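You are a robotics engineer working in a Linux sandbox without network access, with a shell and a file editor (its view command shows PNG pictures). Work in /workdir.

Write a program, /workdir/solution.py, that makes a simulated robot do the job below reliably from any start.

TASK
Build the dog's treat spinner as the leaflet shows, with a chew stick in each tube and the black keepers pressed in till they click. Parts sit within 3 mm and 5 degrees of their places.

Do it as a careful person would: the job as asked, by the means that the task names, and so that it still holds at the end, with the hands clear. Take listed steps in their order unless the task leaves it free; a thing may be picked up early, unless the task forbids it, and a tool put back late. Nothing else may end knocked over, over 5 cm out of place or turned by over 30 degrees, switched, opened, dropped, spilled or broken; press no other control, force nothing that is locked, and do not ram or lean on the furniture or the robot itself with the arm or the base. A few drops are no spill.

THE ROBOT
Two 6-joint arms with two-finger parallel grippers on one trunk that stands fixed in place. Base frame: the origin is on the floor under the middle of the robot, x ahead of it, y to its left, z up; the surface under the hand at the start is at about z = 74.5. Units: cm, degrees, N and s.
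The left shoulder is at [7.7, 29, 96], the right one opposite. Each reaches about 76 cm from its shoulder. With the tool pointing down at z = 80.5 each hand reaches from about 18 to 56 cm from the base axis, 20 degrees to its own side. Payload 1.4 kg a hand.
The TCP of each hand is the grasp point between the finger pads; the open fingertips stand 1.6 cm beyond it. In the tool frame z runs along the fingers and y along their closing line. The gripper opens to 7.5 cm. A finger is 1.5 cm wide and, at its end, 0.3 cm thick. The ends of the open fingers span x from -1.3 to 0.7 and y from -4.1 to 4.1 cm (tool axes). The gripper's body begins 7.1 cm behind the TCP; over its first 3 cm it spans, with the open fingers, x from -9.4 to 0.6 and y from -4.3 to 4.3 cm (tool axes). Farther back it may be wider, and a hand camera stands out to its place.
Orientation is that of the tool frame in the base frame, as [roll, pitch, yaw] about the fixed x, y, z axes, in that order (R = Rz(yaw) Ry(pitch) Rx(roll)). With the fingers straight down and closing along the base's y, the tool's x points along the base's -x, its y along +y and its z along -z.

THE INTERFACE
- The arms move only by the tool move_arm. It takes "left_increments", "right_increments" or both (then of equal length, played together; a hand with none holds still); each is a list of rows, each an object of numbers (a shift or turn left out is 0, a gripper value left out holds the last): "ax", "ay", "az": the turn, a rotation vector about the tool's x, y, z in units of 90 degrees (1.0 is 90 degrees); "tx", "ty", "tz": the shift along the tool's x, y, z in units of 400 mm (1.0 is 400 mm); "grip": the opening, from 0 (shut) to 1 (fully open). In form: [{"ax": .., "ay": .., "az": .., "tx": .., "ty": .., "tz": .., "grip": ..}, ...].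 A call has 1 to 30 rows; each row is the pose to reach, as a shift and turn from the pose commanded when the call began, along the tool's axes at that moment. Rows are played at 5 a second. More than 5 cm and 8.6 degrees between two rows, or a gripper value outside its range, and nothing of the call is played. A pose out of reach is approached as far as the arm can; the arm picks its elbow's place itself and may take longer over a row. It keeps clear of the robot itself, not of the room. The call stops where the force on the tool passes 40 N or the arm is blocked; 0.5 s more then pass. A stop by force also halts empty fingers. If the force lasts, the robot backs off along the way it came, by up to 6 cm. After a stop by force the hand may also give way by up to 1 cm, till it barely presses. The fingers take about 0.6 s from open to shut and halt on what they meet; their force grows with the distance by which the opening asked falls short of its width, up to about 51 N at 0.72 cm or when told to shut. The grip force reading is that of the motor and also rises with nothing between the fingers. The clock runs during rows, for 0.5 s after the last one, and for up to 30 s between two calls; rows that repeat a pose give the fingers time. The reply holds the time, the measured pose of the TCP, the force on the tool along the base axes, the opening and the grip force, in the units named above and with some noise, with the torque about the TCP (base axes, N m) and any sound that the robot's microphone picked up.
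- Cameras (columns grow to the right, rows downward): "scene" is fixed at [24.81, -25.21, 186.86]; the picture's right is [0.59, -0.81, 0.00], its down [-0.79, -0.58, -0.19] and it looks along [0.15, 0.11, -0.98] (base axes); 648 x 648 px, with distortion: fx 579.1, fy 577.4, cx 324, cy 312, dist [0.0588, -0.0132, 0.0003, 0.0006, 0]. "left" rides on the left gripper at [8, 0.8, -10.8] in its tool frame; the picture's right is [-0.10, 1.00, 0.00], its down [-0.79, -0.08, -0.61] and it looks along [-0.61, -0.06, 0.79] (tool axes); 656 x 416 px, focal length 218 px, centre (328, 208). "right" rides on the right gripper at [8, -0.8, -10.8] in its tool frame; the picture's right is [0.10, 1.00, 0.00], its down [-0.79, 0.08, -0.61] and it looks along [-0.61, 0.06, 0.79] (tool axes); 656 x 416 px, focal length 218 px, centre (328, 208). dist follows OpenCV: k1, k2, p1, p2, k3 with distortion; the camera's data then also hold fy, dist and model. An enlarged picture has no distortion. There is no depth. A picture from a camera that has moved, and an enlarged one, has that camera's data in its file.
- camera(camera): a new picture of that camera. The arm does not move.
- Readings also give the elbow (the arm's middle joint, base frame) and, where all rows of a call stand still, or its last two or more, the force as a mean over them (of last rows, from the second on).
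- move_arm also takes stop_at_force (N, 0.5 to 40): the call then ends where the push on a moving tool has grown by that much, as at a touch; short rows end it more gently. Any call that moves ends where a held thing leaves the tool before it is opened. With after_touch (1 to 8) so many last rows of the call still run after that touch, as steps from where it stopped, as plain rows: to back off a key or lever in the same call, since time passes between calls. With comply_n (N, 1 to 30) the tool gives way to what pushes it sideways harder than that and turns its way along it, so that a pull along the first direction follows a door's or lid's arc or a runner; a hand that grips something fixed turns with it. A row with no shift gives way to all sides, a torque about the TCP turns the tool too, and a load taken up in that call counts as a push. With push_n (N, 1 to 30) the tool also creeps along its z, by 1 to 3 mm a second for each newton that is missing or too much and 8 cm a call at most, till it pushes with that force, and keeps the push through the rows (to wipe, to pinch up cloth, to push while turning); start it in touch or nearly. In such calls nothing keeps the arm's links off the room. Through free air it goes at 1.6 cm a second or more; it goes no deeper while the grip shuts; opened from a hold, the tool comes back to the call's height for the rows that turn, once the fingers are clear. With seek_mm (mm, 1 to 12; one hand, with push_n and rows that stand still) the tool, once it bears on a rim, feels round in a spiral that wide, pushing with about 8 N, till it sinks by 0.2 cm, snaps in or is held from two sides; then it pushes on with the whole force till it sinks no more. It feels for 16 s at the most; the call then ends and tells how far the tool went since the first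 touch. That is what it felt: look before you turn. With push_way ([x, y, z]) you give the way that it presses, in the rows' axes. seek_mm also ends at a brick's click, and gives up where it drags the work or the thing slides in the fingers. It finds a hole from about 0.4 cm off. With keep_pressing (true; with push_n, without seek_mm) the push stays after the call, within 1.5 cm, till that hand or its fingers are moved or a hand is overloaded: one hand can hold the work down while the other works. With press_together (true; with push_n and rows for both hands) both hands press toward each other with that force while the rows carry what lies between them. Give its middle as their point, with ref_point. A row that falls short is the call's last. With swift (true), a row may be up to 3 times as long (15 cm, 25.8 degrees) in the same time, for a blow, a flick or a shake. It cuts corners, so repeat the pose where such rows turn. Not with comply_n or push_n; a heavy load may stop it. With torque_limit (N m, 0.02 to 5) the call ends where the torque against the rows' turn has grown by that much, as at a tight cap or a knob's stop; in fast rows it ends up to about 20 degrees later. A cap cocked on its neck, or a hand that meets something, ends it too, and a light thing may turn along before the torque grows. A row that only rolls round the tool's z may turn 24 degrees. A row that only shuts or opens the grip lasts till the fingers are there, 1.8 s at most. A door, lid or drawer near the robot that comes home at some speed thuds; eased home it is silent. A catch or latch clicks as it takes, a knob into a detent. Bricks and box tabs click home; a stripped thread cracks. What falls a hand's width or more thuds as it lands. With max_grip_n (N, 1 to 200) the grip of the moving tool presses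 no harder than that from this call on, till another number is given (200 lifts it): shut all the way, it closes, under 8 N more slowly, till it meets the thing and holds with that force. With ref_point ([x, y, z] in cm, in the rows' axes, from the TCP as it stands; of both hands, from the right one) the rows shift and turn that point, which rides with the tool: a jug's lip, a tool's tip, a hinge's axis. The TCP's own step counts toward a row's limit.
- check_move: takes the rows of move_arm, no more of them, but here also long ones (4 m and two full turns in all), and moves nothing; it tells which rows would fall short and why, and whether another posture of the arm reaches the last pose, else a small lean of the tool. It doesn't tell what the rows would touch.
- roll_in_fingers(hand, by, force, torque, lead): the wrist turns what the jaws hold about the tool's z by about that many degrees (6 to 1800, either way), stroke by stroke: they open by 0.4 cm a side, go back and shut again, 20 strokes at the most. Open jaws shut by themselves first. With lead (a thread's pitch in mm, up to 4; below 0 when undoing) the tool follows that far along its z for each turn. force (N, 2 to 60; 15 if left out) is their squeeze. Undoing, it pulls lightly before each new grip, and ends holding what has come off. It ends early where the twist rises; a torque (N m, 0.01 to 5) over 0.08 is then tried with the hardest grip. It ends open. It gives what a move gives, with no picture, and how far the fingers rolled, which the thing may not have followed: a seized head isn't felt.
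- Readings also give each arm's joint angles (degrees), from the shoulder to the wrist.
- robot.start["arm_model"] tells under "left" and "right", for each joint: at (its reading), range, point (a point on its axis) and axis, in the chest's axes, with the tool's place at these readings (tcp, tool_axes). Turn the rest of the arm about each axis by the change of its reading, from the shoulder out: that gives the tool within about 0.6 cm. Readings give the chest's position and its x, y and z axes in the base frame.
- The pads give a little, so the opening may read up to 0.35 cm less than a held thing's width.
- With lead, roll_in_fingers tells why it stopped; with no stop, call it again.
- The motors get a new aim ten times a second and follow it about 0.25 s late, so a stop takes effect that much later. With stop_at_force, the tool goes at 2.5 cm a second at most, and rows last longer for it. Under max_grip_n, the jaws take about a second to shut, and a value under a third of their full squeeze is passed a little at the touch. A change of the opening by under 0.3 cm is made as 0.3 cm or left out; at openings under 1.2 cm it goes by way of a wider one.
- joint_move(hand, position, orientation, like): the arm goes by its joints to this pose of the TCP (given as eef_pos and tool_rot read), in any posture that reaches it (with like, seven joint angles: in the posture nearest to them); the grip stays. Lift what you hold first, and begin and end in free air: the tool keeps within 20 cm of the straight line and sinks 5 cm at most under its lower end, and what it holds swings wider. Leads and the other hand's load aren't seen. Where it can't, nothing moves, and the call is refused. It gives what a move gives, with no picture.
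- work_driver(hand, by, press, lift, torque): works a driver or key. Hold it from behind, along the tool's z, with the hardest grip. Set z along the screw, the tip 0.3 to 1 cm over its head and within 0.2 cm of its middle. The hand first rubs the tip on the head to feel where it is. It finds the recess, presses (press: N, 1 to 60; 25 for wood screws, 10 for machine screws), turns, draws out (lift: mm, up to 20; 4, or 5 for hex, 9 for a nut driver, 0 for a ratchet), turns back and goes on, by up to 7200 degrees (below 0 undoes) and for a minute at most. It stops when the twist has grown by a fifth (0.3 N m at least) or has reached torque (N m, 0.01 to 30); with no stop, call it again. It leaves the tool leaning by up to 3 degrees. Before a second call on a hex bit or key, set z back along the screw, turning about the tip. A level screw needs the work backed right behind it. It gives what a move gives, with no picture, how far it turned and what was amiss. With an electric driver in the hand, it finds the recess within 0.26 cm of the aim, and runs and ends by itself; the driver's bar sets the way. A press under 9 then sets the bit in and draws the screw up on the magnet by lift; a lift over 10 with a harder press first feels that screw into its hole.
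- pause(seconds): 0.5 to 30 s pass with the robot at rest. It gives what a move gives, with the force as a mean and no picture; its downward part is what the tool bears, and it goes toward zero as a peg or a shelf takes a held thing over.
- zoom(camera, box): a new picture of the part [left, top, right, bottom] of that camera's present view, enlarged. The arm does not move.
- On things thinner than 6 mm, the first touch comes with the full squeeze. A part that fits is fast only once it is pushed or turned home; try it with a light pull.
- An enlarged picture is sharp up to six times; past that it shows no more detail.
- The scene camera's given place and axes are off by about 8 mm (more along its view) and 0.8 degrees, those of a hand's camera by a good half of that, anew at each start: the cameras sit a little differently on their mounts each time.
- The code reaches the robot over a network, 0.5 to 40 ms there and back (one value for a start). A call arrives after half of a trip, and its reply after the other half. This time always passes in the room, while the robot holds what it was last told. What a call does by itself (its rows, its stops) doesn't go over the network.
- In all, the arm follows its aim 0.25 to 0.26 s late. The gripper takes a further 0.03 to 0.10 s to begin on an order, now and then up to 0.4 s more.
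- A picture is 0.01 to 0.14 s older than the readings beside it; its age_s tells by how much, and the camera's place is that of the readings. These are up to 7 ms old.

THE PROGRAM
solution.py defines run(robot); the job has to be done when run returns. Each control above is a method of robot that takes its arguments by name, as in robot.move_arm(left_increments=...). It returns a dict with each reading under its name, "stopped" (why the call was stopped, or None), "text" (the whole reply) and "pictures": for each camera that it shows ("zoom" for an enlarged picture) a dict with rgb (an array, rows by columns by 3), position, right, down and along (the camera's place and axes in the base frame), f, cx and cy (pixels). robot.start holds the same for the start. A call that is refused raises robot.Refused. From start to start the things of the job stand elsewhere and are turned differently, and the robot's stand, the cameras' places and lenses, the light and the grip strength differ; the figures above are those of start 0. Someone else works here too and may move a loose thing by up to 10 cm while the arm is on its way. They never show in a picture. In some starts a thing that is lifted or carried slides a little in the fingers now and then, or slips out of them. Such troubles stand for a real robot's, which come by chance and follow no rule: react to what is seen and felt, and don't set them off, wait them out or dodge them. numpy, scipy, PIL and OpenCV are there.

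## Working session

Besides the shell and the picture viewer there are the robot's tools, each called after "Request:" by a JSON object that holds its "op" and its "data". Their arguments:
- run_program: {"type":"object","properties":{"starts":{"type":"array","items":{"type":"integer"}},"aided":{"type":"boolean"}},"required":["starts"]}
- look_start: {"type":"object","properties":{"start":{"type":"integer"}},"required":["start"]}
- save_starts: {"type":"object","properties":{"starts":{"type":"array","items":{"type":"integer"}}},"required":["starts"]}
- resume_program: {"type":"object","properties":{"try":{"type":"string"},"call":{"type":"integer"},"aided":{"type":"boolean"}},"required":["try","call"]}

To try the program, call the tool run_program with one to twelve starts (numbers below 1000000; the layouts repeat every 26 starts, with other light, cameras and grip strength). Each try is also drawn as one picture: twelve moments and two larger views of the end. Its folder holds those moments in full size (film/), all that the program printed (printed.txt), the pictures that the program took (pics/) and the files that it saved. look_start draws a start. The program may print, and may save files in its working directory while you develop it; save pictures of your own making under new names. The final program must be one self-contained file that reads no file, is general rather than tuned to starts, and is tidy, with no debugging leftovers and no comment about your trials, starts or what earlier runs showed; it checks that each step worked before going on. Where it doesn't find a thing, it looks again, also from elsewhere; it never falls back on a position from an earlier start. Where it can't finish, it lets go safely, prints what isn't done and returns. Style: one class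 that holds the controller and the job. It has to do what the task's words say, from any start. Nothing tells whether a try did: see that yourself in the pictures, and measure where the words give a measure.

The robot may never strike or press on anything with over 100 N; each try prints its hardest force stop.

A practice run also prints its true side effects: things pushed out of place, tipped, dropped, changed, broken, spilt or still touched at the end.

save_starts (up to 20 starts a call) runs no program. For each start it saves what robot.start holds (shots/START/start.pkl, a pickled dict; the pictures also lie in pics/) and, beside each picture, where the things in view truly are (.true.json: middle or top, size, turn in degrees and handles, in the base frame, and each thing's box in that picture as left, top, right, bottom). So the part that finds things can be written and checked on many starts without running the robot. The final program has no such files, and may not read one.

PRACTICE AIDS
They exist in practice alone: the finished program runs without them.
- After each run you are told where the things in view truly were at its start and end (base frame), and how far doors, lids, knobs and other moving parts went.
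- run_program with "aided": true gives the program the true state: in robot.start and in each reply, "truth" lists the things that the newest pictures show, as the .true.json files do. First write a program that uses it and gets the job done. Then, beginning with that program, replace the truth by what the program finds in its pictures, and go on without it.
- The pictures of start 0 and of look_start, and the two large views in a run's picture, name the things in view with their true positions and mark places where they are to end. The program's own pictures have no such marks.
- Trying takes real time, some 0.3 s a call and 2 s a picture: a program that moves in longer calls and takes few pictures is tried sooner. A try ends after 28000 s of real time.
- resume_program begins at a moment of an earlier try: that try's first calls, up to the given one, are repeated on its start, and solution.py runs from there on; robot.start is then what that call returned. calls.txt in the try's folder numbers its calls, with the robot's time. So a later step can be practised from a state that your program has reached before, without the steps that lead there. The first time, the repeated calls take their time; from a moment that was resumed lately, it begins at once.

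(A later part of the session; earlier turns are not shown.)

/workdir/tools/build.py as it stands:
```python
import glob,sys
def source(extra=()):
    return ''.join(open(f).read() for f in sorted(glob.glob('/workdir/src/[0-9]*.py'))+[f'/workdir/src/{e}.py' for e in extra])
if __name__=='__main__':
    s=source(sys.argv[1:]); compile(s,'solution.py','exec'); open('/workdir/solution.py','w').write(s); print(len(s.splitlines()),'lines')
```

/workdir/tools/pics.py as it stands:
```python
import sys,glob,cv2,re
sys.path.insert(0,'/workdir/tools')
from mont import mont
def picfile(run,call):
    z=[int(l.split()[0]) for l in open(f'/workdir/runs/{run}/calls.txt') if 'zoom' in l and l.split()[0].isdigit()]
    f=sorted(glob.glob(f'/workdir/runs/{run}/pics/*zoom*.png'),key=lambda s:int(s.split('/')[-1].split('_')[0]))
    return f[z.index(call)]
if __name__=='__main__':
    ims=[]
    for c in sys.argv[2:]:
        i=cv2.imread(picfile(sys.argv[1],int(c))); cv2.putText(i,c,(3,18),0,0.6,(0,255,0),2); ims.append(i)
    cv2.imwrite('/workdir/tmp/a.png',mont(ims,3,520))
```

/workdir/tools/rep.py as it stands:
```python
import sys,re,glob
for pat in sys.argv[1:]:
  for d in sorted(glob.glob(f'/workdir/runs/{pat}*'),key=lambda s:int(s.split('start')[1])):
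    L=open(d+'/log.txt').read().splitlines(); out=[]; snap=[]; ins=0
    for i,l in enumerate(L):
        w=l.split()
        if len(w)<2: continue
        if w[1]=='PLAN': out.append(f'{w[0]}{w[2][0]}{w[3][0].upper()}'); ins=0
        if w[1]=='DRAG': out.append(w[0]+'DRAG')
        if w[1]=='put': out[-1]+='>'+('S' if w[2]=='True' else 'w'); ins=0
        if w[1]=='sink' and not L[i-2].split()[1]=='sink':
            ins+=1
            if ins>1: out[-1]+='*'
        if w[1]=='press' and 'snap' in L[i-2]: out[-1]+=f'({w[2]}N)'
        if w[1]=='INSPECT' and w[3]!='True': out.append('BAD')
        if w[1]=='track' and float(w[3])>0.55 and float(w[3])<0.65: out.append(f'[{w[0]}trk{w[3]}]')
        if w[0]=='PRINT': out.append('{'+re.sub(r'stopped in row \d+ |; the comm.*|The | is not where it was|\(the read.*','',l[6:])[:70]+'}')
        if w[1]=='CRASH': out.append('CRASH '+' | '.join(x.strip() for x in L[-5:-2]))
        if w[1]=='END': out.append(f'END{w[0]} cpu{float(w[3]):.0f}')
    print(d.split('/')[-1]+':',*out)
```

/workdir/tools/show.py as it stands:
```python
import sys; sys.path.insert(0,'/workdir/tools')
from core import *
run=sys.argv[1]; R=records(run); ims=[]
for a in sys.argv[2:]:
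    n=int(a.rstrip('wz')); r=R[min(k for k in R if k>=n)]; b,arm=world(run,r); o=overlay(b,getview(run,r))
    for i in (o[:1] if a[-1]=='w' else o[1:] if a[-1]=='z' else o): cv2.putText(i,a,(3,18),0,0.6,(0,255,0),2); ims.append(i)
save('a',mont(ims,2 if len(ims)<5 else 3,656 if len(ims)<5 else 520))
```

Request:
{"op": "run_program", "data": {"starts": [0,1,3], "aided": true}}

```text
start 0: the program ran to its end; ended at 540 s after 436 calls; force stops 0; side effects: none; picture: runs/016_start0/film.png
truly, at the start (base frame, cm): forked post middle [54.1, 8.8, 81.5], turned 98.0 degrees; forked post middle [34.3, 20.0, 76.7], turned 0.0 degrees; forked post middle [51.4, 21.4, 76.2], turned 82.0 degrees; forked post middle [53.7, 32.4, 76.2], turned -122.0 degrees; treat tube middle [44.7, -54.8, 76.4], turned -13.0 degrees; chew stick middle [38.2, -28.5, 80.1], turned -90.0 degrees; treat tube middle [53.7, -30.2, 80.0], turned -141.0 degrees; chew stick middle [38.2, -35.5, 80.1], turned -90.0 degrees; treat tube middle [52.7, -38.9, 80.0], turned 133.0 degrees; chew stick middle [38.2, -42.5, 80.1], turned -90.0 degrees; axle keeper middle [32.9, 34.9, 75.7], turned 100.0 degrees; axle keeper middle [35.6, 5.3, 76.2], turned 93.0 degrees; axle keeper middle [57.5, 12.2, 76.2], turned -69.0 degrees; axle keeper middle [38.2, 13.2, 76.6], turned -90.0 degrees; spinner base middle [50.7, -7.5, 76.4], turned -90.0 degrees; spinner work board middle [50.7, -7.5, 75.9], turned -90.0 degrees
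truly, at the end (base frame, cm): forked post middle [50.7, -16.8, 82.1], turned 90.0 degrees; forked post middle [50.7, -10.6, 82.1], turned -90.0 degrees; forked post middle [50.7, 1.8, 82.1], turned -90.0 degrees; forked post middle [50.7, -4.4, 82.1], turned -90.0 degrees; treat tube middle [50.7, -1.2, 84.6], turned 90.0 degrees; chew stick middle [38.2, -28.5, 80.1], turned -90.0 degrees; treat tube middle [50.7, -7.4, 84.6], turned -90.0 degrees; chew stick middle [38.2, -35.5, 80.1], turned -90.0 degrees; treat tube middle [50.7, -13.7, 84.6], turned -90.0 degrees; chew stick middle [38.2, -42.5, 80.1], turned -90.0 degrees; axle keeper middle [32.9, 35.0, 75.6], turned 101.0 degrees; axle keeper middle [35.6, 5.3, 76.2], turned 93.0 degrees; axle keeper middle [57.5, 12.2, 76.2], turned -69.0 degrees; axle keeper middle [38.2, 13.2, 76.6], turned -90.0 degrees; tea towel middle [25.0, 70.2, 88.2], its own corners [[8.3, 81.5, 88.0], [8.5, 81.1, 88.2], [9.2, 81.2, 88.3], [9.6, 81.2, 88.6]], 27% lying open; ironing board middle [15.0, 70.0, 43.9], turned 0.0 degrees

start 1: the program ran to its end; ended at 987 s after 743 calls; force stops 0; side effects: none; picture: runs/016_start1/film.png
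truly, at the start (base frame, cm): forked post middle [54.8, 40.0, 76.2], turned 49.0 degrees; forked post middle [36.7, 27.3, 77.3], turned -1.0 degrees; forked post middle [35.2, -2.3, 76.2], turned -10.0 degrees; forked post middle [48.6, 19.2, 77.0], turned 92.0 degrees; treat tube middle [50.5, -38.2, 80.0], turned -172.0 degrees; chew stick middle [38.2, -18.5, 80.1], turned -90.0 degrees; treat tube middle [44.1, -22.6, 80.0], turned 97.0 degrees; chew stick middle [38.2, -25.5, 80.1], turned -90.0 degrees; treat tube middle [41.2, -45.3, 76.4], turned 166.0 degrees; chew stick middle [38.2, -32.5, 80.1], turned -90.0 degrees; axle keeper middle [34.1, 36.6, 76.2], turned 178.0 degrees; axle keeper middle [38.4, 18.4, 76.2], turned 40.0 degrees; axle keeper middle [52.3, 34.2, 76.2], turned 105.0 degrees; axle keeper middle [36.6, 45.1, 75.8], turned 90.0 degrees; spinner work board middle [50.7, 2.5, 75.9], turned -90.0 degrees; spinner base middle [50.7, 2.5, 76.4], turned -90.0 degrees
truly, at the end (base frame, cm): forked post middle [50.7, 5.5, 82.1], turned -90.0 degrees; forked post middle [50.7, -0.6, 82.1], turned -91.0 degrees; forked post middle [50.7, -6.8, 82.1], turned 90.0 degrees; forked post middle [50.7, 11.8, 82.1], turned -90.0 degrees; treat tube middle [50.7, 8.6, 84.6], turned -90.0 degrees; chew stick middle [38.2, -18.5, 80.1], turned -90.0 degrees; treat tube middle [50.7, 2.4, 84.6], turned 90.0 degrees; chew stick middle [38.2, -25.5, 80.1], turned -90.0 degrees; treat tube middle [50.7, -3.7, 84.6], turned -89.0 degrees; chew stick middle [38.2, -32.5, 80.1], turned -90.0 degrees; axle keeper middle [50.7, 11.8, 88.5], turned 90.0 degrees; axle keeper middle [50.7, -6.8, 88.5], turned -90.0 degrees; axle keeper middle [50.7, -0.6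, 88.5], turned 90.0 degrees; axle keeper middle [50.7, 5.5, 88.5], turned 90.0 degrees; spinner base middle [50.7, 2.5, 76.4], turned -90.0 degrees; spinner work board middle [50.7, 2.5, 75.9], turned -90.0 degrees

start 3: the program ran to its end; ended at 889 s after 677 calls; force stops 0; side effects: none; picture: runs/016_start3/film.png
truly, at the start (base frame, cm): forked post middle [45.8, 37.1, 77.4], turned 180.0 degrees; forked post middle [41.7, 39.2, 81.5], turned -90.0 degrees; forked post middle [32.5, 43.4, 77.3], turned -6.0 degrees; forked post middle [29.1, 31.9, 76.2], turned 8.0 degrees; treat tube middle [50.8, -26.4, 80.0], turned -116.0 degrees; chew stick middle [33.2, -13.5, 80.1], turned -90.0 degrees; treat tube middle [45.9, -16.2, 80.0], turned 145.0 degrees; chew stick middle [33.2, -20.5, 80.1], turned -90.0 degrees; treat tube middle [33.6, -35.4, 79.2], turned -148.0 degrees; chew stick middle [33.2, -27.5, 80.1], turned -90.0 degrees; axle keeper middle [25.6, 44.3, 75.4], turned 173.0 degrees; axle keeper middle [45.5, 41.8, 76.2], turned -10.0 degrees; axle keeper middle [41.6, 24.3, 76.2], turned 76.0 degrees; axle keeper middle [32.8, 17.3, 76.2], turned 138.0 degrees; spinner work board middle [45.7, 7.5, 75.9], turned -90.0 degrees; spinner base middle [45.7, 7.5, 76.4], turned -90.0 degrees
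truly, at the end (base frame, cm): forked post middle [45.7, 4.4, 82.1], turned -90.0 degrees; forked post middle [45.7, -1.8, 82.1], turned -90.0 degrees; forked post middle [45.7, 10.6, 82.1], turned -90.0 degrees; forked post middle [45.7, 16.8, 82.1], turned -90.0 degrees; treat tube middle [45.7, 13.6, 84.6], turned -90.0 degrees; chew stick middle [33.2, -13.5, 80.1], turned -90.0 degrees; treat tube middle [45.7, 7.6, 84.6], turned -89.0 degrees; chew stick middle [33.2, -20.5, 80.1], turned -90.0 degrees; treat tube middle [45.7, 1.3, 84.6], turned -90.0 degrees; chew stick middle [33.2, -27.5, 80.1], turned -90.0 degrees; axle keeper middle [45.7, 4.4, 88.5], turned 90.0 degrees; axle keeper middle [45.7, 16.8, 88.5], turned 90.0 degrees; axle keeper middle [45.7, 10.6, 88.5], turned 90.0 degrees; axle keeper middle [45.7, -1.8, 88.5], turned -90.0 degrees; spinner work board middle [45.7, 7.5, 75.9], turned -90.0 degrees; spinner base middle [45.7, 7.5, 76.4], turned -90.0 degrees
```

```bash
cd /workdir && python3 tools/rep.py 016; tail -60 runs/016_start0/log.txt | cut -c1-220; tail -20 runs/016_start1/log.txt | cut -c1-200
```

```text
016_start0: 33pR>S 66pL>w 88pL>S 125pL>w 147pL>S 184pL>w 206pL>S 241tR>w 264tR>S 299tR>S 334tR>S BAD {tube.} 379DRAG {tube.} END436 cpu75
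016_start1: 65pR>S* 112pL>w 134pL>S 171pL>w 193pL>S 229DRAG 245DRAG {post.} 263DRAG 279DRAG 295pL>S {Interrupted: (left hand): the held thing left the tool} {post.} 315DRAG {post.} 331DRAG {post.} 349DRAG {post.} 365pL>S 398tR>S {Interrupted: (right hand): the held thing left the tool} {tube.} 419tR>S 455tR>S 491tR>w 514tR>S 549kR>S(14N) 589kL>S*(14N) 642kL>S(14N) 682kL>w 703kL>S(14N) CRASH return np.tile(np.minimum(cost, cost[:, mirror]).reshape(len(cost), lines, -1).min(1), lines) | ~~~~~~~~~~~~~~~~~~~~~~~~~~~~~~~~~~~~~~~~~^^^^^^^^^^^^^^^^^^^^^^ | ValueError: cannot reshape array of size 5862 into shape (2,12,newaxis) END743 cpu138
016_start3: 33pL>S 68pL>S 102pL>S 139DRAG {post.} 155DRAG {post.} 171DRAG {post.} 187DRAG {post.} 203DRAG {post.} 219DRAG {post.} 235DRAG 251pL>w 272pL>S 308tR>S 345tR>S 382tR>S [418trk0.59] 418kL>w 439kR>S(14N) 481kL>w 503kL>S*(14N) 555kL>w 577kL>S(14N) 616kL>w 638kL>S(14N) CRASH return np.tile(np.minimum(cost, cost[:, mirror]).reshape(len(cost), lines, -1).min(1), lines) | ~~~~~~~~~~~~~~~~~~~~~~~~~~~~~~~~~~~~~~~~~^^^^^^^^^^^^^^^^^^^^^^ | ValueError: cannot reshape array of size 5862 into shape (2,12,newaxis) END677 cpu150
371   drive r 6 t453 [-9.24 -1.71 24.  ] err [ 0.01 -0.02 -0.08  0.09 -0.07  0.02] F [ 0.1  0.7 -1.6]
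374   drive r 6 t455 [-3.75  1.41 21.85] err [-0.05  0.01 -0.03  0.26 -0.36 -0.23] F [-2.2 -1.8 -0.7]
377   drive r 6 t457 [-0.41 -8.38 26.43] err [ 0.15  0.09 -0.12 -0.05 -0.36 -0.04] F [-3.1 -0.9 -1.3]
379 tube blue 0.52 [-0.  -6.2  8. ] 0.6 [ 0.04 -6.21  9.38] [ 0.  0. -1.]
379 tube blue 0.32 [ 6.  -1.8  4. ] 0.03 [ 5.82 -1.5   3.28] [-1.    0.09 -0.02]
379 tube blue 0.32 [ 6.  -8.6  4. ] 0.05 [ 5.82 -8.85  3.23] [-1.    0.   -0.02]
379 tube blue 0.31 [6.  0.2 4. ] 0.03 [5.74 0.64 3.45] [-1.    0.06 -0.03]
379 tube blue 0.31 [ 6.  -6.2  4. ] 0.04 [ 5.81 -6.04  3.28] [-0.99  0.13 -0.01]
379 tube blue 0.3 [ 6.  -3.8  4. ] 0.02 [ 5.81 -4.49  3.27] [-1.   -0.08 -0.02]
379 DRAG tube right [ 0.04 -6.21  9.38] [-7.  0.  0.] [ 0.16  0.06 -0.98]
380   drive r 7 t464 [-0.09 -6.44 19.67] err [ 0.01 -0.01  0.11 -0.03  0.06  0.2 ] F [4.4 1.6 1.3]
382 track tube 0.65 [-0.01  0.01  0.02  0.18  0.05  0.75]
383   grip 0 0.0 20.5 F [ 0.5  0.4 -0.5]
384   drive r 10 t469 [-0.13 -6.43 15.51] err [ 0.   -0.01  0.18  0.13  0.3   0.29] F [1.5 0.4 1.3]
385   drive r 20 t473 [-8.32 -6.62 15.12] err [ 0.05 -0.01  0.   -0.05  0.1   0.29] F [2.9 3.1 0.5]
386   drive r 4 t475 [-8.73 -6.85 19.09] err [ 0.01  0.01 -0.    0.09  0.05 -0.  ] F [-0.3 -0.4 -1. ]
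387   drive r 10 t477 [-17.2   -3.17  32.14] err [-0.1  -0.06 -0.07  0.39 -0.05  0.15] F [0.6 2.  0. ]
390   drive r 6 t479 [-11.37   1.44  28.29] err [-0.02  0.14 -0.02  0.14 -0.08 -0.12] F [-1.2 -1.7 -1.5]
393   drive r 8 t482 [-7.04 -7.43 34.9 ] err [ 0.05  0.07  0.03 -0.2   0.13  0.15] F [-2.1 -0.4 -1.5]
395 track tube 0.02 [-0.07 -0.19  0.    1.4   0.53 -3.73]
395 track tube 0.02 [ 0.84  0.07 -0.67  2.54  3.61 10.48]
PRINT The tube is not where it was.
396   drive r 9 t486 [-16.16  -2.08  24.  ] err [ 0.09  0.07  0.07  0.19 -0.01  0.38] F [ 0.3 -1.3 -1.9]
399   drive r 7 t488 [-7.8   4.71 23.78] err [-0.05  0.01  0.01  0.07 -0.44 -0.06] F [-3.2 -3.5 -2.5]
402   drive r 8 t491 [-8.25 -9.78 26.26] err [ 0.32 -0.07  0.14  0.1  -0.06 -0.12] F [-2.8 -2.1 -0.9]
404 tube blue 0.31 [-18.6 -16.6   0.8] 0.03 [-18.86 -16.98  -0.18] [-0.86 -0.49  0.09]
404 tube blue 0.3 [-18.6 -19.    0.8] 0.05 [-18.62 -18.94   0.85] [-0.97 -0.14 -0.19]
405   drive r 28 t499 [-19.1  -45.58  40.42] err [ 0.02 -0.08 -0.12  0.33  0.37  0.1 ] F [0.6 0.1 1.4]
406   drive l 18 t503 [-2.08 53.31 27.38] err [-0.02  0.09 -0.02  0.04  0.01 -0.21] F [-2.8 -1.2 -2.5]
409   drive l 9 t506 [-9.14 41.25 26.4 ] err [ 0.01  0.07 -0.19 -0.11  0.34  0.28] F [0.2 1.1 0.2]
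412   drive l 8 t508 [-0.01 29.43 26.88] err [-0.07 -0.34  0.09 -0.35 -0.42 -0.38] F [-2.1 -0.4 -0.7]
416   drive l 7 t510 [-6.9  17.05 27.04] err [-0.07 -0.12 -0.1  -0.28  0.47  0.29] F [ 4.  -0.6  2.2]
419   drive l 17 t515 [-19.25  60.54  40.52] err [-0.08 -0.06 -0.24 -0.35 -0.05  0.09] F [1.1 1.1 0.8]
420   drive r 27 t521 [-4.52  3.62 24.47] err [-0.02 -0.09  0.04  0.41 -0.1  -0.26] F [-1.  -1.8 -1. ]
423   drive r 7 t523 [-9.42 -6.81 26.42] err [ 0.07  0.22 -0.05  0.06  0.17  0.33] F [1.8 2.  0.3]
426   drive r 7 t525 [ -0.69 -18.73  26.96] err [ 0.09 -0.11  0.08  0.06 -0.23 -0.03] F [-3.4 -1.2 -2.7]
430   drive r 8 t527 [ -9.06 -31.23  26.54] err [-0.07 -0.13 -0.1   0.13  0.36  0.43] F [ 1.3  0.1 -0.3]
433   drive r 7 t529 [  0.76 -42.39  25.64] err [ 0.06 -0.14 -0.03  0.12 -0.28 -0.34] F [-4.1  0.7 -1.9]
435 track keeper 0.86 [-0.02  0.02 -0.07 -0.04  0.07 -0.03]
435 track keeper 0.77 [-0.01  0.05  0.03  0.92  0.2   0.08]
435 track keeper 0.86 [0.01 0.04 0.05 1.18 0.33 0.41]
435 track keeper 0.86 [-0.    0.05  0.08  0.13  0.07  1.32]
435 track stick 0.94 [-0.03  0.01  0.01 -0.06 -0.04 -0.06]
435 track stick 0.95 [-0.02  0.03  0.01  0.35  0.06  0.12]
435 track stick 0.9 [-0.04 -0.03  0.01  0.02  0.08 -0.15]
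435 tube blue 0.48 [ 0.4 -6.2  8. ] 0.27 [-0.02 -6.12  8.56] [ 0.03  0.01 -1.  ]
435 tube blue 0.39 [-12.4  26.2   0.8] 0.02 [-12.46  26.13   1.1 ] [-0.99  0.12 -0.05]
435 tube blue 0.39 [-8.4 35.   0.8] 0.07 [-8.13 34.91  1.46] [-1.   -0.01  0.  ]
435 tube blue 0.37 [-8.4 23.   0.8] 0.05 [-8.14 22.7   1.53] [-1.  0. -0.]
435 tube blue 0.37 [-12.4  35.    0.8] 0.03 [-12.62  34.64   0.75] [-0.99 -0.15  0.04]
435 tube blue 0.37 [-8.4 29.4  0.8] 0.09 [-8.13 29.23  1.51] [-1.   -0.03 -0.01]
435 tube blue 0.36 [-12.4  31.8   0.8] 0.02 [-12.46  31.87   1.12] [-0.99  0.11 -0.08]
435 tube blue 0.35 [-8.4 27.4  0.8] 0.07 [-8.13 27.65  1.52] [-1.    0.01  0.01]
435 tube blue 0.35 [-8.4 25.   0.8] 0.07 [-8.13 24.92  1.55] [-1.    0.    0.01]
435 tube blue 0.35 [-4.  23.4  3.2] 0.07 [-4.07 22.89  3.03] [-0.95  0.31 -0.05]
435 tube blue 0.35 [-8.4 33.   0.8] 0.07 [-8.12 32.99  1.47] [-1.    0.03 -0.01]
435 tube blue 0.34 [-4.  21.4  2.4] 0.0 [-4.09 21.65  2.45] [-0.99 -0.08 -0.15]
435 tube blue 0.34 [-21.2 -25.    4. ] 0.07 [-20.94 -25.08   4.72] [-0.93  0.33  0.17]
436   drive r 23 t540 [-19.15 -45.62  40.53] err [-0.03 -0.14 -0.03 -0.09  0.08  0.23] F [ 1.  -0.9  2. ]
436 END cpu 74.776472775
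  File "solution.py", line 1651, in build
    if not self.step():
           ~~~~~~~~~^^
  File "solution.py", line 1622, in step
    plan = self.next_plan(kind)
  File "solution.py", line 1597, in next_plan
    plans = [] if seat.part else [plan for part in loose if (plan := self.plan(part, seat))]
                                                                     ~~~~~~~~~^^^^^^^^^^^^
  File "solution.py", line 1340, in plan
    places, onward = [seat], costs(seat)
                             ~~~~~^^^^^^
  File "solution.py", line 1338, in costs
    return np.float32(self.either_way(part.kind, cost, mirror))
                      ~~~~~~~~~~~~~~~^^^^^^^^^^^^^^^^^^^^^^^^^
  File "solution.py", line 1362, in either_way
    return np.tile(np.minimum(cost, cost[:, mirror]).reshape(len(cost), lines, -1).min(1), lines)
                   ~~~~~~~~~~~~~~~~~~~~~~~~~~~~~~~~~~~~~~~~~^^^^^^^^^^^^^^^^^^^^^^
ValueError: cannot reshape array of size 5862 into shape (2,12,newaxis)

743 END cpu 137.710833717
```

```bash
cd /workdir && grep -n -A22 "DRAG" runs/016_start3/log.txt | grep -v "wood 0\.[0-4]" | cut -c1-190 | head -120; cat tools/core.py
```

```text
147:139 DRAG post left [-16.6   24.35   0.87] [-1.34  3.23  0.  ] [ 0.  0. -1.]
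148-140   drive l 20 t182 [-16.47  25.13   7.54] err [ 0.09 -0.07  0.19  0.1  -0.08 -0.11] F [ 0.7 -0.2 -0.5]
149-142 track post 0.88 [ 0.03  0.03 -0.05 -0.4  -0.23 -0.22]
150-143   grip 0 0.0 26.9 F [ 0.6  0.2 -0.2]
151-144   drive l 11 t187 [-16.62  25.08   3.17] err [-0.02 -0.11  0.29 -0.05  0.08  0.19] F [-0.2  0.  11.8]
152-145   drive l 9 t189 [-17.98  28.31   3.28] err [-0.02 -0.42  0.13 -0.93  0.05  0.47] F [ 0.9 -1.4  1. ]
153-146   drive l 4 t190 [-18.07  28.37   7.26] err [-0.08  0.05 -0.02 -0.22 -0.03 -0.19] F [-0.7 -0.6 -0.1]
154-147   drive l 11 t193 [-19.53  24.98  26.65] err [ 0.2  -0.03 -0.19 -0.2   0.11 -0.17] F [-0.5  0.4 -1.2]
155-150   drive l 7 t195 [-11.45  29.42  25.29] err [-0.12 -0.14  0.02  0.09  0.17  0.26] F [-2.6 -1.  -1.2]
156-153   drive l 7 t197 [-12.25  17.95  22.83] err [-0.1  -0.06  0.06 -0.31  0.05 -0.04] F [-2.2  1.3 -1.4]
157-155 track post 0.17 [-0.19  0.23  0.04  0.26  0.01 -0.54]
158-155 track post 0.5 [ 1.03 -1.26 -0.08  0.9   3.41  0.16]
159-PRINT The post is not where it was.
160-155 track keeper 0.84 [-0.01  0.01 -0.07 -0.38 -0.39 -0.22]
161-155 post wood 0.77 [-16.7  24.8   0.8] 0.93 [-16.84  24.96   0.82] [ 0.03  1.   -0.01]
162:155 DRAG post left [-16.84  24.96   0.82] [-0.  -3.5  0. ] [ 0.  0. -1.]
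163-156   drive l 11 t202 [-16.9   25.82   7.19] err [ 0.01 -0.03  0.03  0.01  0.01  0.06] F [1.3 0.3 0.1]
164-158 track post 0.75 [ 0.03 -0.01  0.03 -0.02 -0.82 -0.24]
165-159   grip 0 0.0 41.0 F [ 0.3  0.7 -0.6]
166-160   drive l 10 t206 [-16.86  25.67   3.21] err [-0.03 -0.09  0.28  0.06 -0.04  0.21] F [ 0.5 -1.7 10.8]
167-161   drive l 11 t209 [-16.77  21.94   3.26] err [-0.11  0.33  0.23  0.59  0.3  -0.26] F [-2.1  0.9  2.2]
168-162   drive l 4 t210 [-16.84  22.04   7.28] err [-0.1   0.06  0.02 -0.25 -0.16  0.2 ] F [ 0.   0.6 -0.6]
169-163   drive l 11 t213 [-22.21  16.38  25.78] err [ 0.08 -0.05  0.01 -0.28 -0.05 -0.05] F [-0.8  0.8 -0.7]
170-166   drive l 7 t215 [-12.56  22.36  27.14] err [ 0.2  -0.01  0.06  0.31 -0.11  0.16] F [-0.7 -0.6 -1.9]
171-169   drive l 9 t217 [-15.47  10.34  24.8 ] err [-0.15 -0.16  0.01 -0.31 -0.19 -0.2 ] F [-1.   1.9 -0.6]
172-171 track keeper 0.87 [ 0.01  0.03  0.03 -0.36  0.06  0.63]
173-171 track keeper 0.84 [-0.01 -0.    0.01 -0.28  0.26 -0.24]
174-171 track post 0.33 [ 0.03 -0.08 -0.07 -0.13  1.05  0.15]
175-171 track post 0.5 [ 0.01  1.32 -0.14  0.94  2.15  0.3 ]
176-PRINT The post is not where it was.
177-171 post wood 0.81 [-16.8  24.2   0.8] 0.92 [-16.8   24.38   0.81] [ 0.02  1.   -0.01]
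178:171 DRAG post left [-16.8   24.38   0.81] [-0.  -3.5  0. ] [ 0.  0. -1.]
179-172   drive l 14 t223 [-16.82  25.32   7.39] err [ 0.05  0.09  0.24  0.25  0.03 -0.47] F [0.  0.6 1.6]
180-174 track post 0.87 [ 0.1  -0.06 -0.08 -0.   -2.7  -0.09]
181-175   grip 0 0.0 43.0 F [-1.4 -0.4  0.1]
182-176   drive l 10 t227 [-16.75  25.27   3.24] err [-0.03  0.13  0.47  0.18  0.37 -0.  ] F [ 1.6 -3.2 17.3]
183-177   drive l 11 t229 [-16.69  21.81   3.24] err [-0.13  0.82  0.35  2.32  0.2  -0.4 ] F [-0.9  2.3  4.5]
184-178   drive l 4 t231 [-16.67  21.7    7.19] err [ 0.05 -0.1  -0.04 -0.09 -0.05  0.1 ] F [ 1.9  0.4 -0.7]
185-179   drive l 16 t234 [-26.32  17.69  24.19] err [ 0.21  0.03 -0.01 -0.12  0.07 -0.31] F [ 0.2 -0.5 -0.8]
186-182   drive l 8 t237 [-18.44  22.88  25.64] err [-0.05  0.21 -0.17  0.28 -0.02  0.12] F [-0.6 -1.  -0.1]
187-185   drive l 8 t239 [-18.32  11.82  25.14] err [-0.09  0.06  0.13 -0.16 -0.2  -0.25] F [-0.9  1.6 -0.3]
188-187 track keeper 0.84 [-0.   -0.01 -0.03 -0.46  0.11 -0.21]
189-187 track keeper 0.87 [ 0.01  0.01 -0.02  0.03  0.27 -0.19]
190-187 track post 0.31 [-0.02  0.1   0.06  0.71  0.38 -0.09]
191-187 track post 0.47 [-0.02  1.53  0.03  1.78 -0.17  0.07]
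192-PRINT The post is not where it was.
193-187 post wood 0.8 [-16.7  24.    0.8] 0.91 [-16.77  23.95   0.89] [ 0.    1.   -0.01]
194:187 DRAG post left [-16.77  23.95   0.89] [-0.  -3.5  0. ] [ 0.  0. -1.]
195-188   drive l 23 t246 [-16.79  24.7    7.35] err [-0.03  0.05  0.15  0.1  -0.19 -0.14] F [-0.3 -0.1  1.6]
196-190 track post 0.89 [ 0.03  0.01 -0.06 -0.2  -0.25 -0.19]
197-191   grip 0 0.0 42.4 F [-1.2 -0.4  0.4]
198-192   drive l 10 t250 [-16.71  24.68   3.16] err [ 0.05 -0.09  0.26 -0.01  0.2  -0.12] F [ 1.3 -0.7 14.3]
199-193   drive l 10 t253 [-16.64  21.51   3.21] err [-0.17  0.79  0.16  1.77  0.58 -0.65] F [-1.6  1.9  3.4]
200-194   drive l 4 t254 [-16.62  21.54   7.14] err [ 0.03  0.03 -0.06 -0.13 -0.06  0.3 ] F [-0.3 -0.2 -0.8]
201-195   drive l 11 t257 [-19.27  17.07  26.52] err [ 0.05  0.06 -0.03 -0.24 -0.08 -0.31] F [ 2.  -1.3  1.1]
202-198   drive l 12 t260 [-15.38  21.95  26.4 ] err [ 0.12  0.03  0.06  0.   -0.01  0.16] F [ 1.3  1.  -0.2]
203-201   drive l 11 t263 [-18.39  11.95  25.46] err [-0.02 -0.14  0.07 -0.11 -0.2   0.18] F [ 0.   0.1 -0.3]
204-203 track keeper 0.84 [ 0.01 -0.01  0.04 -0.43 -0.25  0.27]
205-203 track keeper 0.86 [-0.    0.    0.02  0.39 -0.03 -0.03]
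206-203 track post 0.29 [ 0.03 -0.01  0.04  0.59  0.25  0.  ]
207-203 track post 0.42 [ 0.02  1.42 -0.03  1.6   0.29  0.25]
208-PRINT The post is not where it was.
209-203 post wood 0.79 [-16.7  23.3   0.8] 0.88 [-16.76  23.48   0.9 ] [ 0.03  1.   -0.01]
210:203 DRAG post left [-16.76  23.48   0.9 ] [-0.  -3.5  0. ] [ 0.  0. -1.]
211-204   drive l 19 t269 [-16.58  24.28   7.38] err [ 0.22  0.06  0.15  0.25  0.07 -0.3 ] F [-1.6 -0.5  0.3]
212-206 track post 0.87 [ 0.11 -0.06 -0.21 -0.14 -3.27 -0.06]
213-207   grip 0 0.0 39.2 F [ 0.6 -0.1 -0.3]
214-208   drive l 10 t273 [-16.72  24.25   3.17] err [-0.05  0.02  0.41  0.01  0.13 -0.02] F [ 0.5 -2.1 12.3]
215-209   drive l 11 t276 [-16.74  21.     3.18] err [-0.26  0.93  0.34  2.58  0.47 -0.44] F [-0.4  2.   4.5]
216-210   drive l 4 t277 [-16.66  21.06   7.16] err [ 0.1   0.06 -0.02 -0.31 -0.07  0.  ] F [-0.4  0.6 -0.7]
217-211   drive l 11 t280 [-18.99  16.39  25.88] err [ 0.1  -0.09 -0.11  0.04  0.22 -0.09] F [ 0.3  0.9 -0.2]
218-214   drive l 8 t283 [-11.5   21.44  26.54] err [-0.06 -0.01  0.17  0.12 -0.01  0.1 ] F [-2.7  0.3 -1.3]
219-217   drive l 9 t285 [-14.8   8.3  24.7] err [-0.16 -0.08  0.17 -0.27  0.09 -0.  ] F [-2.1  1.5 -0.7]
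220-219 track keeper 0.83 [-0.   -0.01 -0.03 -0.33 -0.1  -0.3 ]
221-219 track keeper 0.86 [ 0.01 -0.02 -0.02  0.29  0.26  0.26]
222-219 track post 0.3 [-0.06 -0.07  0.11  0.64  0.88  0.09]
223-219 track post 0.45 [-0.09  1.32  0.06  1.83  2.26  0.04]
224-PRINT The post is not where it was.
225-219 post wood 0.77 [-16.6  22.7   0.8] 0.93 [-16.75  22.85   0.87] [ 0.01  1.   -0.01]
226:219 DRAG post left [-16.75  22.85   0.87] [-0.  -3.5  0. ] [ 0.  0. -1.]
227-220   drive l 16 t291 [-16.81  23.65   7.3 ] err [-0.02 -0.03  0.04  0.22 -0.11 -0.44] F [0.5 0.4 0.4]
228-222 track post 0.9 [ 0.01  0.02 -0.03 -0.01 -0.67 -0.11]
229-223   grip 0 0.0 26.7 F [ 0.4 -0.5  0.7]
230-224   drive l 10 t295 [-16.78  23.7    3.2 ] err [-0.02  0.03  0.29 -0.05  0.21  0.05] F [-0.8 -1.7 11.1]
231-225   drive l 10 t298 [-16.73  20.22   3.23] err [-0.24  0.67  0.21  1.63  0.66 -0.43] F [0.4 2.  4. ]
232-226   drive l 4 t299 [-16.82  20.23   7.2 ] err [-0.09 -0.01 -0.02 -0.22  0.05  0.21] F [-0.7  0.6 -0.6]
233-227   drive l 16 t303 [-18.01  21.53  27.  ] err [ 0.02  0.07 -0.13  0.3   0.08 -0.34] F [-1.1 -0.2 -1.2]
234-230   drive l 12 t306 [-12.5   30.55  23.94] err [-0.07  0.06 -0.09  0.16  0.04 -0.3 ] F [-1.2 -0.9  0.3]
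235-233   drive l 7 t308 [-10.76  17.84  26.4 ] err [-0.09 -0.03 -0.1  -0.33 -0.05 -0.06] F [-0.4  0.6 -1.2]
236-235 track keeper 0.76 [-0.01  0.01  0.02  0.67  0.63  0.24]
237-235 track keeper 0.88 [-0.01  0.01  0.    0.05 -0.01 -0.23]
238-235 track post 0.28 [ 0.04 -0.   -0.01 -0.07  0.25  0.15]
239-235 track post 0.43 [ 0.02  1.39 -0.1   1.06  1.33  0.17]
240-PRINT The post is not where it was.
241-235 post wood 0.79 [-16.7  22.2   0.8] 0.92 [-16.72  22.36   0.86] [-0.01  1.   -0.01]
242:235 DRAG post left [-16.72  22.36   0.86] [-0.  -3.5  0. ] [ 0.  0. -1.]
243-236   drive l 11 t313 [-16.68  22.99   7.44] err [ 0.06 -0.2   0.26  0.02 -0.06  0.05] F [-0.7 -0.5  0.9]
244-238 track post 0.86 [ 0.02 -0.03  0.08 -0.21  1.02 -0.13]
245-239   grip 0 0.0 41.7 F [ 0.6 -0.3  0.3]
246-240   drive l 10 t318 [-16.69  23.13   3.33] err [ 0.05 -0.01  0.35 -0.12  0.14 -0.06] F [ 0.1  1.1 12.6]
247-241   drive l 10 t320 [-16.61  19.85   3.31] err [-0.05  0.52  0.06  1.46  0.35 -0.51] F [1.6 4.2 8.5]
248-242   drive l 4 t322 [-16.49  19.84   7.28] err [ 0.12  0.    0.   -0.08 -0.06  0.  ] F [-0.9  0.7 -0.5]
249-243   drive l 11 t324 [-19.18  22.56  26.3 ] err [ 0.1   0.09 -0.15  0.21 -0.1   0.18] F [-0.1 -0.8 -1.3]
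250-246   drive l 12 t328 [-14.02  30.56  24.58] err [-0.07  0.06 -0.03  0.32 -0.19 -0.21] F [0.4 1.  1.2]
251-249   drive l 9 t330 [-10.93  17.35  26.81] err [-0.02 -0.05 -0.08 -0.04  0.21 -0.08] F [-0.1 -0.7 -1.4]
252-251 track keeper 0.73 [ 0.02 -0.01 -0.1  -0.13 -0.24 -0.28]
253-251 track keeper 0.89 [ 0.01 -0.   -0.05  0.13  0.03  0.02]
254-251 track post 0.38 [-0.03  0.22 -0.11  0.39 -0.33  0.55]
255-251 track post 0.9 [-0.05  2.02 -0.08  0.23 -0.9   0.52]
256-251 PLAN post left 8.8 4.0 [-16.76  20.84   0.87] z [ 0.01 -0.01 -1.  ] x [-0.01  1.   -0.01] [[ 0.   0.4 -3.8]]
257-252   drive l 29 t340 [-16.79  17.09   5.83] err [-0.05  0.04  0.1  -0.05 -0.3   0.09] F [-0.3  0.3  0.9]
258-254 track post 0.81 [-0.    0.01 -0.03  0.21  0.06  0.07]
259-255   drive l 2 t341 [-16.7   17.13   5.86] err [ 0.02  0.09  0.1   0.09 -0.4   0.11] F [-0.4  0.4  0.7]
260-256   drive l 4 t343 [-16.7   17.01   2.22] err [ 0.   -0.01 -0.03  0.08 -0.29 -0.09] F [0.7 1.5 1.3]
261-257   grip 0 3.91 55.6 F [-1.5  0.   2.3]
262-258   drive l 4 t346 [-16.79  17.     5.6 ] err [-0.07 -0.03 -0.16  0.05 -0.25 -0.04] F [ 0.9 -0.9 -2.1]
263-260 hold [0.94 0.73] 0.85 [ 0.04 -0.03 -0.02  0.17 -0.38 -0.63]
264-260 put False [-5.52 10.48  3.1 ] [0.5  0.87 0.  ] tool z [ 0.01  0.   -1.  ]
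import os
os.environ['OPENBLAS_NUM_THREADS']='1'
import glob,sys
sys.path.insert(0,'/workdir/tools')
from u import *
import build
open('/workdir/tmp/sol.py','w').write(build.source()); sys.path.insert(0,'/workdir/tmp')
from sol import *
def draw(tile,seen,motion=np.eye(4),edges=True,col=(255,0,255),im=None):
    if im is None:
        im=(255*(tile.rgb/255).clip(0,1)**0.75).astype(np.uint8).copy(); im[tile.free==0]//=2
        if edges: im[tile.pixels[:,1],tile.pixels[:,0]]=(0,255,255)
    for s in seen:
        if s.tile is tile:
            for q in project(tile,apply(inverse(tile.view.T)@motion,s.points)): cv2.circle(im,tuple(int(v*16) for v in q.clip(-999,9999)),20,col,-1,cv2.LINE_AA,4)
    return im
def tool(h,r): return pose(Rotation.from_euler('xyz',r[h+'_tool_rot'],degrees=True).as_matrix(),r[h+'_eef_pos'])

KIND={'forked post':'post','axle keeper':'keeper','treat tube':'tube','chew stick':'stick'}
class Fake:
    def __init__(s,n): s.start=start(n%26)
def load_survey(run):
    n=int(run.split('start')[1]); st,cov,V=pickle.load(open(f'/workdir/runs/{run}/survey.pkl','rb'))
    b=SpinnerBuilder(Fake(n)); b.state=st if len(st)==43 else np.insert(st,4,[0,0,0]); views=[]
    for T,bl,pics in V:
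        v=make_view(T,pics[0],bl); v.tiles+=[make_tile(p,v) for p in pics[1:]]; v.mat=np.median(colours_at(MAT_POINTS,v,b.things()),0); views.append(v)
    return b,views,n%26
def truth(n):
    c=np.r_[centre(n),75.3]
    return [(KIND[t['name']],np.array(t['centre'])-c,t['tilt']) for t in things(n) if t['name'] in KIND]
def crops(b,p,views=None,size=220,zoomonly=False):
    out=[]
    for s in sightings(p,views or p.views,b.things()):
        if zoomonly and s.tile is s.tile.view.tiles[0]: continue
        uv=project(s.tile,apply(inverse(s.tile.view.T),s.points)); c=(uv.min(0)+uv.max(0))/2; r=np.ptp(uv,axis=0).max()*.7+4; k=size/2/r
        M=np.array([[k,0,size/2-k*c[0]],[0,k,size/2-k*c[1]]]); im=cv2.warpAffine(draw(s.tile,[],edges=False),M,(size,size))
        for q in (s.tile.edges@M[:,:2].T+M[:,2]).round().astype(int):
            if 0<=q.min() and q.max()<size: im[q[1],q[0]]=(0,255,255)
        for q in uv@M[:,:2].T+M[:,2]: cv2.circle(im,tuple(int(v*16) for v in q),14,(255,0,255),-1,cv2.LINE_AA,4)
        out.append(im)
    return out

import pics as _pics, functools
@functools.lru_cache(None)
def _files(run):
    z=[int(l.split()[0]) for l in open(f'/workdir/runs/{run}/calls.txt') if 'zoom' in l and l.split()[0].isdigit()]
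    f=sorted(glob.glob(f'/workdir/runs/{run}/pics/*zoom*.png'),key=lambda s:int(s.split('/')[-1].split('_')[0]))
    return dict(zip(z,f))
def records(run):
    out={}
    with open(f'/workdir/runs/{run}/views.pkl','rb') as f:
        while True:
            try: r=pickle.load(f); out[r['n']]=r
            except Exception: return out
def world(run,r):
    b=SpinnerBuilder(Fake(int(run.split('start')[1]))); b.state=r['state'].copy(); b.cov=r['before'][1].copy(); b.base.T=b.base_pose(b.state)
    for seat in itertools.chain(*b.seats.values()): seat.T=b.base.T@seat.on_base
    arm=b.arms[r['arm']=='right']; arm.q=r['q']; arm.opening=r['opening']; b.other(arm).q=REST[b.other(arm).name]
    for kind,colour,T,seat,held in r['parts']:
        p=Record(kind=kind,colour=colour,shape=SHAPES[kind],T=T,seat=None,done=False,failed=[],drags=0); b.parts.append(p)
        if seat is not None:
            p.seat=min(b.seats[kind],key=lambda s:abs(s.on_base[1,3]-seat[1,3])); p.seat.part=p; p.done=True; p.on_base=inverse(b.base.T)@T
        if held: arm.held,arm.hold=p,r['hold']
    return b,arm
def getview(run,r):
    P=[dict(p,rgb=cv2.imread(_files(run)[p['call']])[:,:,::-1].copy()) for p in r['pics']]
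    v=make_view(r['T'],P[0],r['blinds']); v.tiles+=[make_tile(p,v) for p in P[1:]]; v.mat=r['mat']; v.fit=r['fit']; return v
def overlay(b,v,things=None,edges=False):
    seen=[s for t in things or b.things() for s in sightings(t,[v],b.things())]
    return [draw(t,seen,edges=edges) for t in v.tiles]
def true_poses(run,R):
    """per record: true centres of parts in the frame of the estimated base, via the true base"""
    base=np.r_[centre(int(run.split('start')[1])%26),75.3]; out={}
    for n,r in R.items():
        for t in r['truth'] or []:
            if t['name']=='spinner base': base=np.r_[t['centre'][:2],75.3]
        out[n]=[(KIND[t['name']],np.array(t['centre'])-base+np.r_[r['state'][4:6],0],t) for t in r['truth'] or [] if t['name'] in KIND]
    return out
```

```bash
cd /workdir && grep -B12 -A2 "INSPECT tube False" runs/016_start0/log.txt | cut -c1-200; grep INSPECT runs/016_start*/log.txt | cut -c1-150; grep -B1 INSPECT runs/016_start*/log.txt | grep track | awk '{print $3,$4}' | tr '\n' ' '; python3 tools/show.py 016_start0 370z 370w
```

```text
358   drive r 1 t442 [ 0.02 -6.65 13.27] err [0.04 0.05 0.24 0.43 0.13 0.05] F [ 2.2 -0.5  3.3]
358 sink -0.15 0 [0.04 0.06 0.08] [ 2.2 -0.5  3.3]
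359   drive r 1 t443 [ 0.04 -6.66 13.32] err [ 0.05  0.03  0.1   0.43  0.13 -0.05] F [-5.1 -0.1 -0.4]
359 sink 0.03 0 [0.05 0.05 0.13] [-5.1 -0.1 -0.4]
362 hold [0.94 0.97] 0.71 [ 0.03 -0.   -0.04  0.01  0.27 -0.16]
362 in [ 0.05 -0.08  0.26  0.17  0.15 -0.04]
363   grip 5.8 5.83 0.1 F [ 1.3  0.  -0.4]
364   drive r 4 t445 [ 0.15 -6.69 16.73] err [ 0.08  0.02 -0.03  0.1  -0.17 -0.  ] F [-3.9 -0.7 -1. ]
367   drive r 1 t447 [ 0.3  -6.76 18.57] err [ 0.02 -0.05 -0.19  0.08  0.09 -0.1 ] F [-0.5  0.1 -1.3]
368   drive r 18 t451 [-10.13  -3.21  14.12] err [ 0.05  0.12  0.03  0.38  0.01 -0.02] F [ 0.4 -0.2  1.8]
370 track tube 0.54 [ 0.09 -0.03  0.04 -0.05 -0.44 -1.58]
370 track tube 0.5 [ 0.25 -0.02 -0.24  0.08 -0.41 -4.74]
370 INSPECT tube False [0.95 0.96] [[0. 0. 0.]] [ 0.  0. 57.]
PRINT The tube is not where it was.
371   drive r 6 t453 [-9.24 -1.71 24.  ] err [ 0.01 -0.02 -0.08  0.09 -0.07  0.02] F [ 0.1  0.7 -1.6]
runs/016_start0/log.txt:66 INSPECT post True [0.91 0.93] [[ 0.15 -0.02 -0.08]] [-0.48  0.23 57.  ]
runs/016_start0/log.txt:125 INSPECT post True [0.96 0.97] [[ 0.13 -0.03 -0.05]] [-0.52  0.25 57.  ]
runs/016_start0/log.txt:184 INSPECT post True [0.9  0.94] [[ 0.14 -0.01 -0.08]] [-0.5   0.28 57.  ]
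runs/016_start0/log.txt:241 INSPECT post True [0.93 0.9 ] [[ 0.09 -0.01 -0.08]] [-0.35  0.17 57.  ]
runs/016_start0/log.txt:299 INSPECT tube True [0.94 0.95] [[ 0.16  0.04 -0.02]] [-0.98  0.06 56.99]
runs/016_start0/log.txt:334 INSPECT tube True [0.9  0.95] [[0.08 0.05 0.05]] [-0.13  0.02 57.  ]
runs/016_start0/log.txt:370 INSPECT tube False [0.95 0.96] [[0. 0. 0.]] [ 0.  0. 57.]
runs/016_start1/log.txt:112 INSPECT post True [0.91 0.94] [[-0.14  0.    0.01]] [ 0.2  -0.11 57.  ]
runs/016_start1/log.txt:171 INSPECT post True [0.92 0.88] [[ 0.1  -0.02 -0.06]] [-0.41  0.52 57.  ]
runs/016_start1/log.txt:229 INSPECT post True [0.95 0.9 ] [[ 0.02 -0.02 -0.06]] [-0.43  0.33 57.  ]
runs/016_start1/log.txt:398 INSPECT post True [0.97 0.9 ] [[ 0.03 -0.05 -0.02]] [-0.27  0.34 57.  ]
runs/016_start1/log.txt:455 INSPECT tube True [0.93 0.89] [[0.07 0.12 0.01]] [-0.74 -0.03 57.  ]
runs/016_start1/log.txt:491 INSPECT tube True [0.93 0.89] [[ 0.06 -0.01  0.03]] [-1.21  0.11 56.99]
runs/016_start1/log.txt:549 INSPECT tube True [0.96 0.9 ] [[0.08 0.04 0.03]] [-0.79 -0.14 56.99]
runs/016_start1/log.txt:589 INSPECT keeper True [0.91 0.92] [[ 0.06 -0.02 -0.02]] [ 0.49 -0.14 57.  ]
runs/016_start1/log.txt:642 INSPECT keeper True [0.91 0.75] [[ 0.02  0.   -0.04]] [ 0.6   0.49 56.99]
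runs/016_start1/log.txt:682 INSPECT keeper True [0.9  0.82] [[ 0.01  0.01 -0.02]] [ 0.27  0.46 57.  ]
runs/016_start1/log.txt:743 INSPECT keeper True [0.95 0.9 ] [[-0.09  0.04 -0.04]] [ 0.38  0.02 57.  ]
runs/016_start3/log.txt:68 INSPECT post True [0.93 0.96] [[-0.   -0.02  0.03]] [-0.38  0.03 57.  ]
runs/016_start3/log.txt:102 INSPECT post True [0.95 0.97] [[ 0.08 -0.04 -0.06]] [-0.34  0.32 57.  ]
runs/016_start3/log.txt:139 INSPECT post True [0.85 0.92] [[ 0.08 -0.   -0.06]] [-0.38  0.37 57.  ]
runs/016_start3/log.txt:308 INSPECT post True [0.86 0.9 ] [[ 0.06 -0.02 -0.06]] [-0.15  0.19 57.  ]
runs/016_start3/log.txt:345 INSPECT tube True [0.96 0.91] [[ 0.11  0.04 -0.05]] [-0.85  0.09 56.99]
runs/016_start3/log.txt:382 INSPECT tube True [0.95 0.94] [[ 0.13  0.06 -0.02]] [-0.71  0.1  57.  ]
runs/016_start3/log.txt:418 INSPECT tube True [0.94 0.94] [[ 0.17  0.06 -0.05]] [-0.53  0.18 57.  ]
runs/016_start3/log.txt:481 INSPECT keeper True [0.94 0.94] [[-0.06  0.01  0.04]] [ 0.28 -0.12 57.  ]
runs/016_start3/log.txt:555 INSPECT keeper True [0.93 0.85] [[ 0.03  0.   -0.  ]] [ 0.29 -0.51 57.  ]
runs/016_start3/log.txt:616 INSPECT keeper True [0.95 0.88] [[-0.07 -0.    0.03]] [ 0.01  0.26 57.  ]
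runs/016_start3/log.txt:677 INSPECT keeper True [0.97 0.9 ] [[-0.08  0.03  0.02]] [ 0.11 -0.07 57.  ]
post 0.94 post 0.94 post 0.94 post 0.9 tube 0.82 tube 0.77 tube 0.5 post 0.83 post 0.92 post 0.88 post 0.91 tube 0.75 tube 0.78 tube 0.55 keeper 0.9 keeper 0.86 keeper 0.89 keeper 0.84 post 0.9 post 0.94 post 0.92 post 0.93 tube 0.79 tube 0.79 tube 0.59 keeper 0.9 keeper 0.86 keeper 0.88 keeper 0.88 
```

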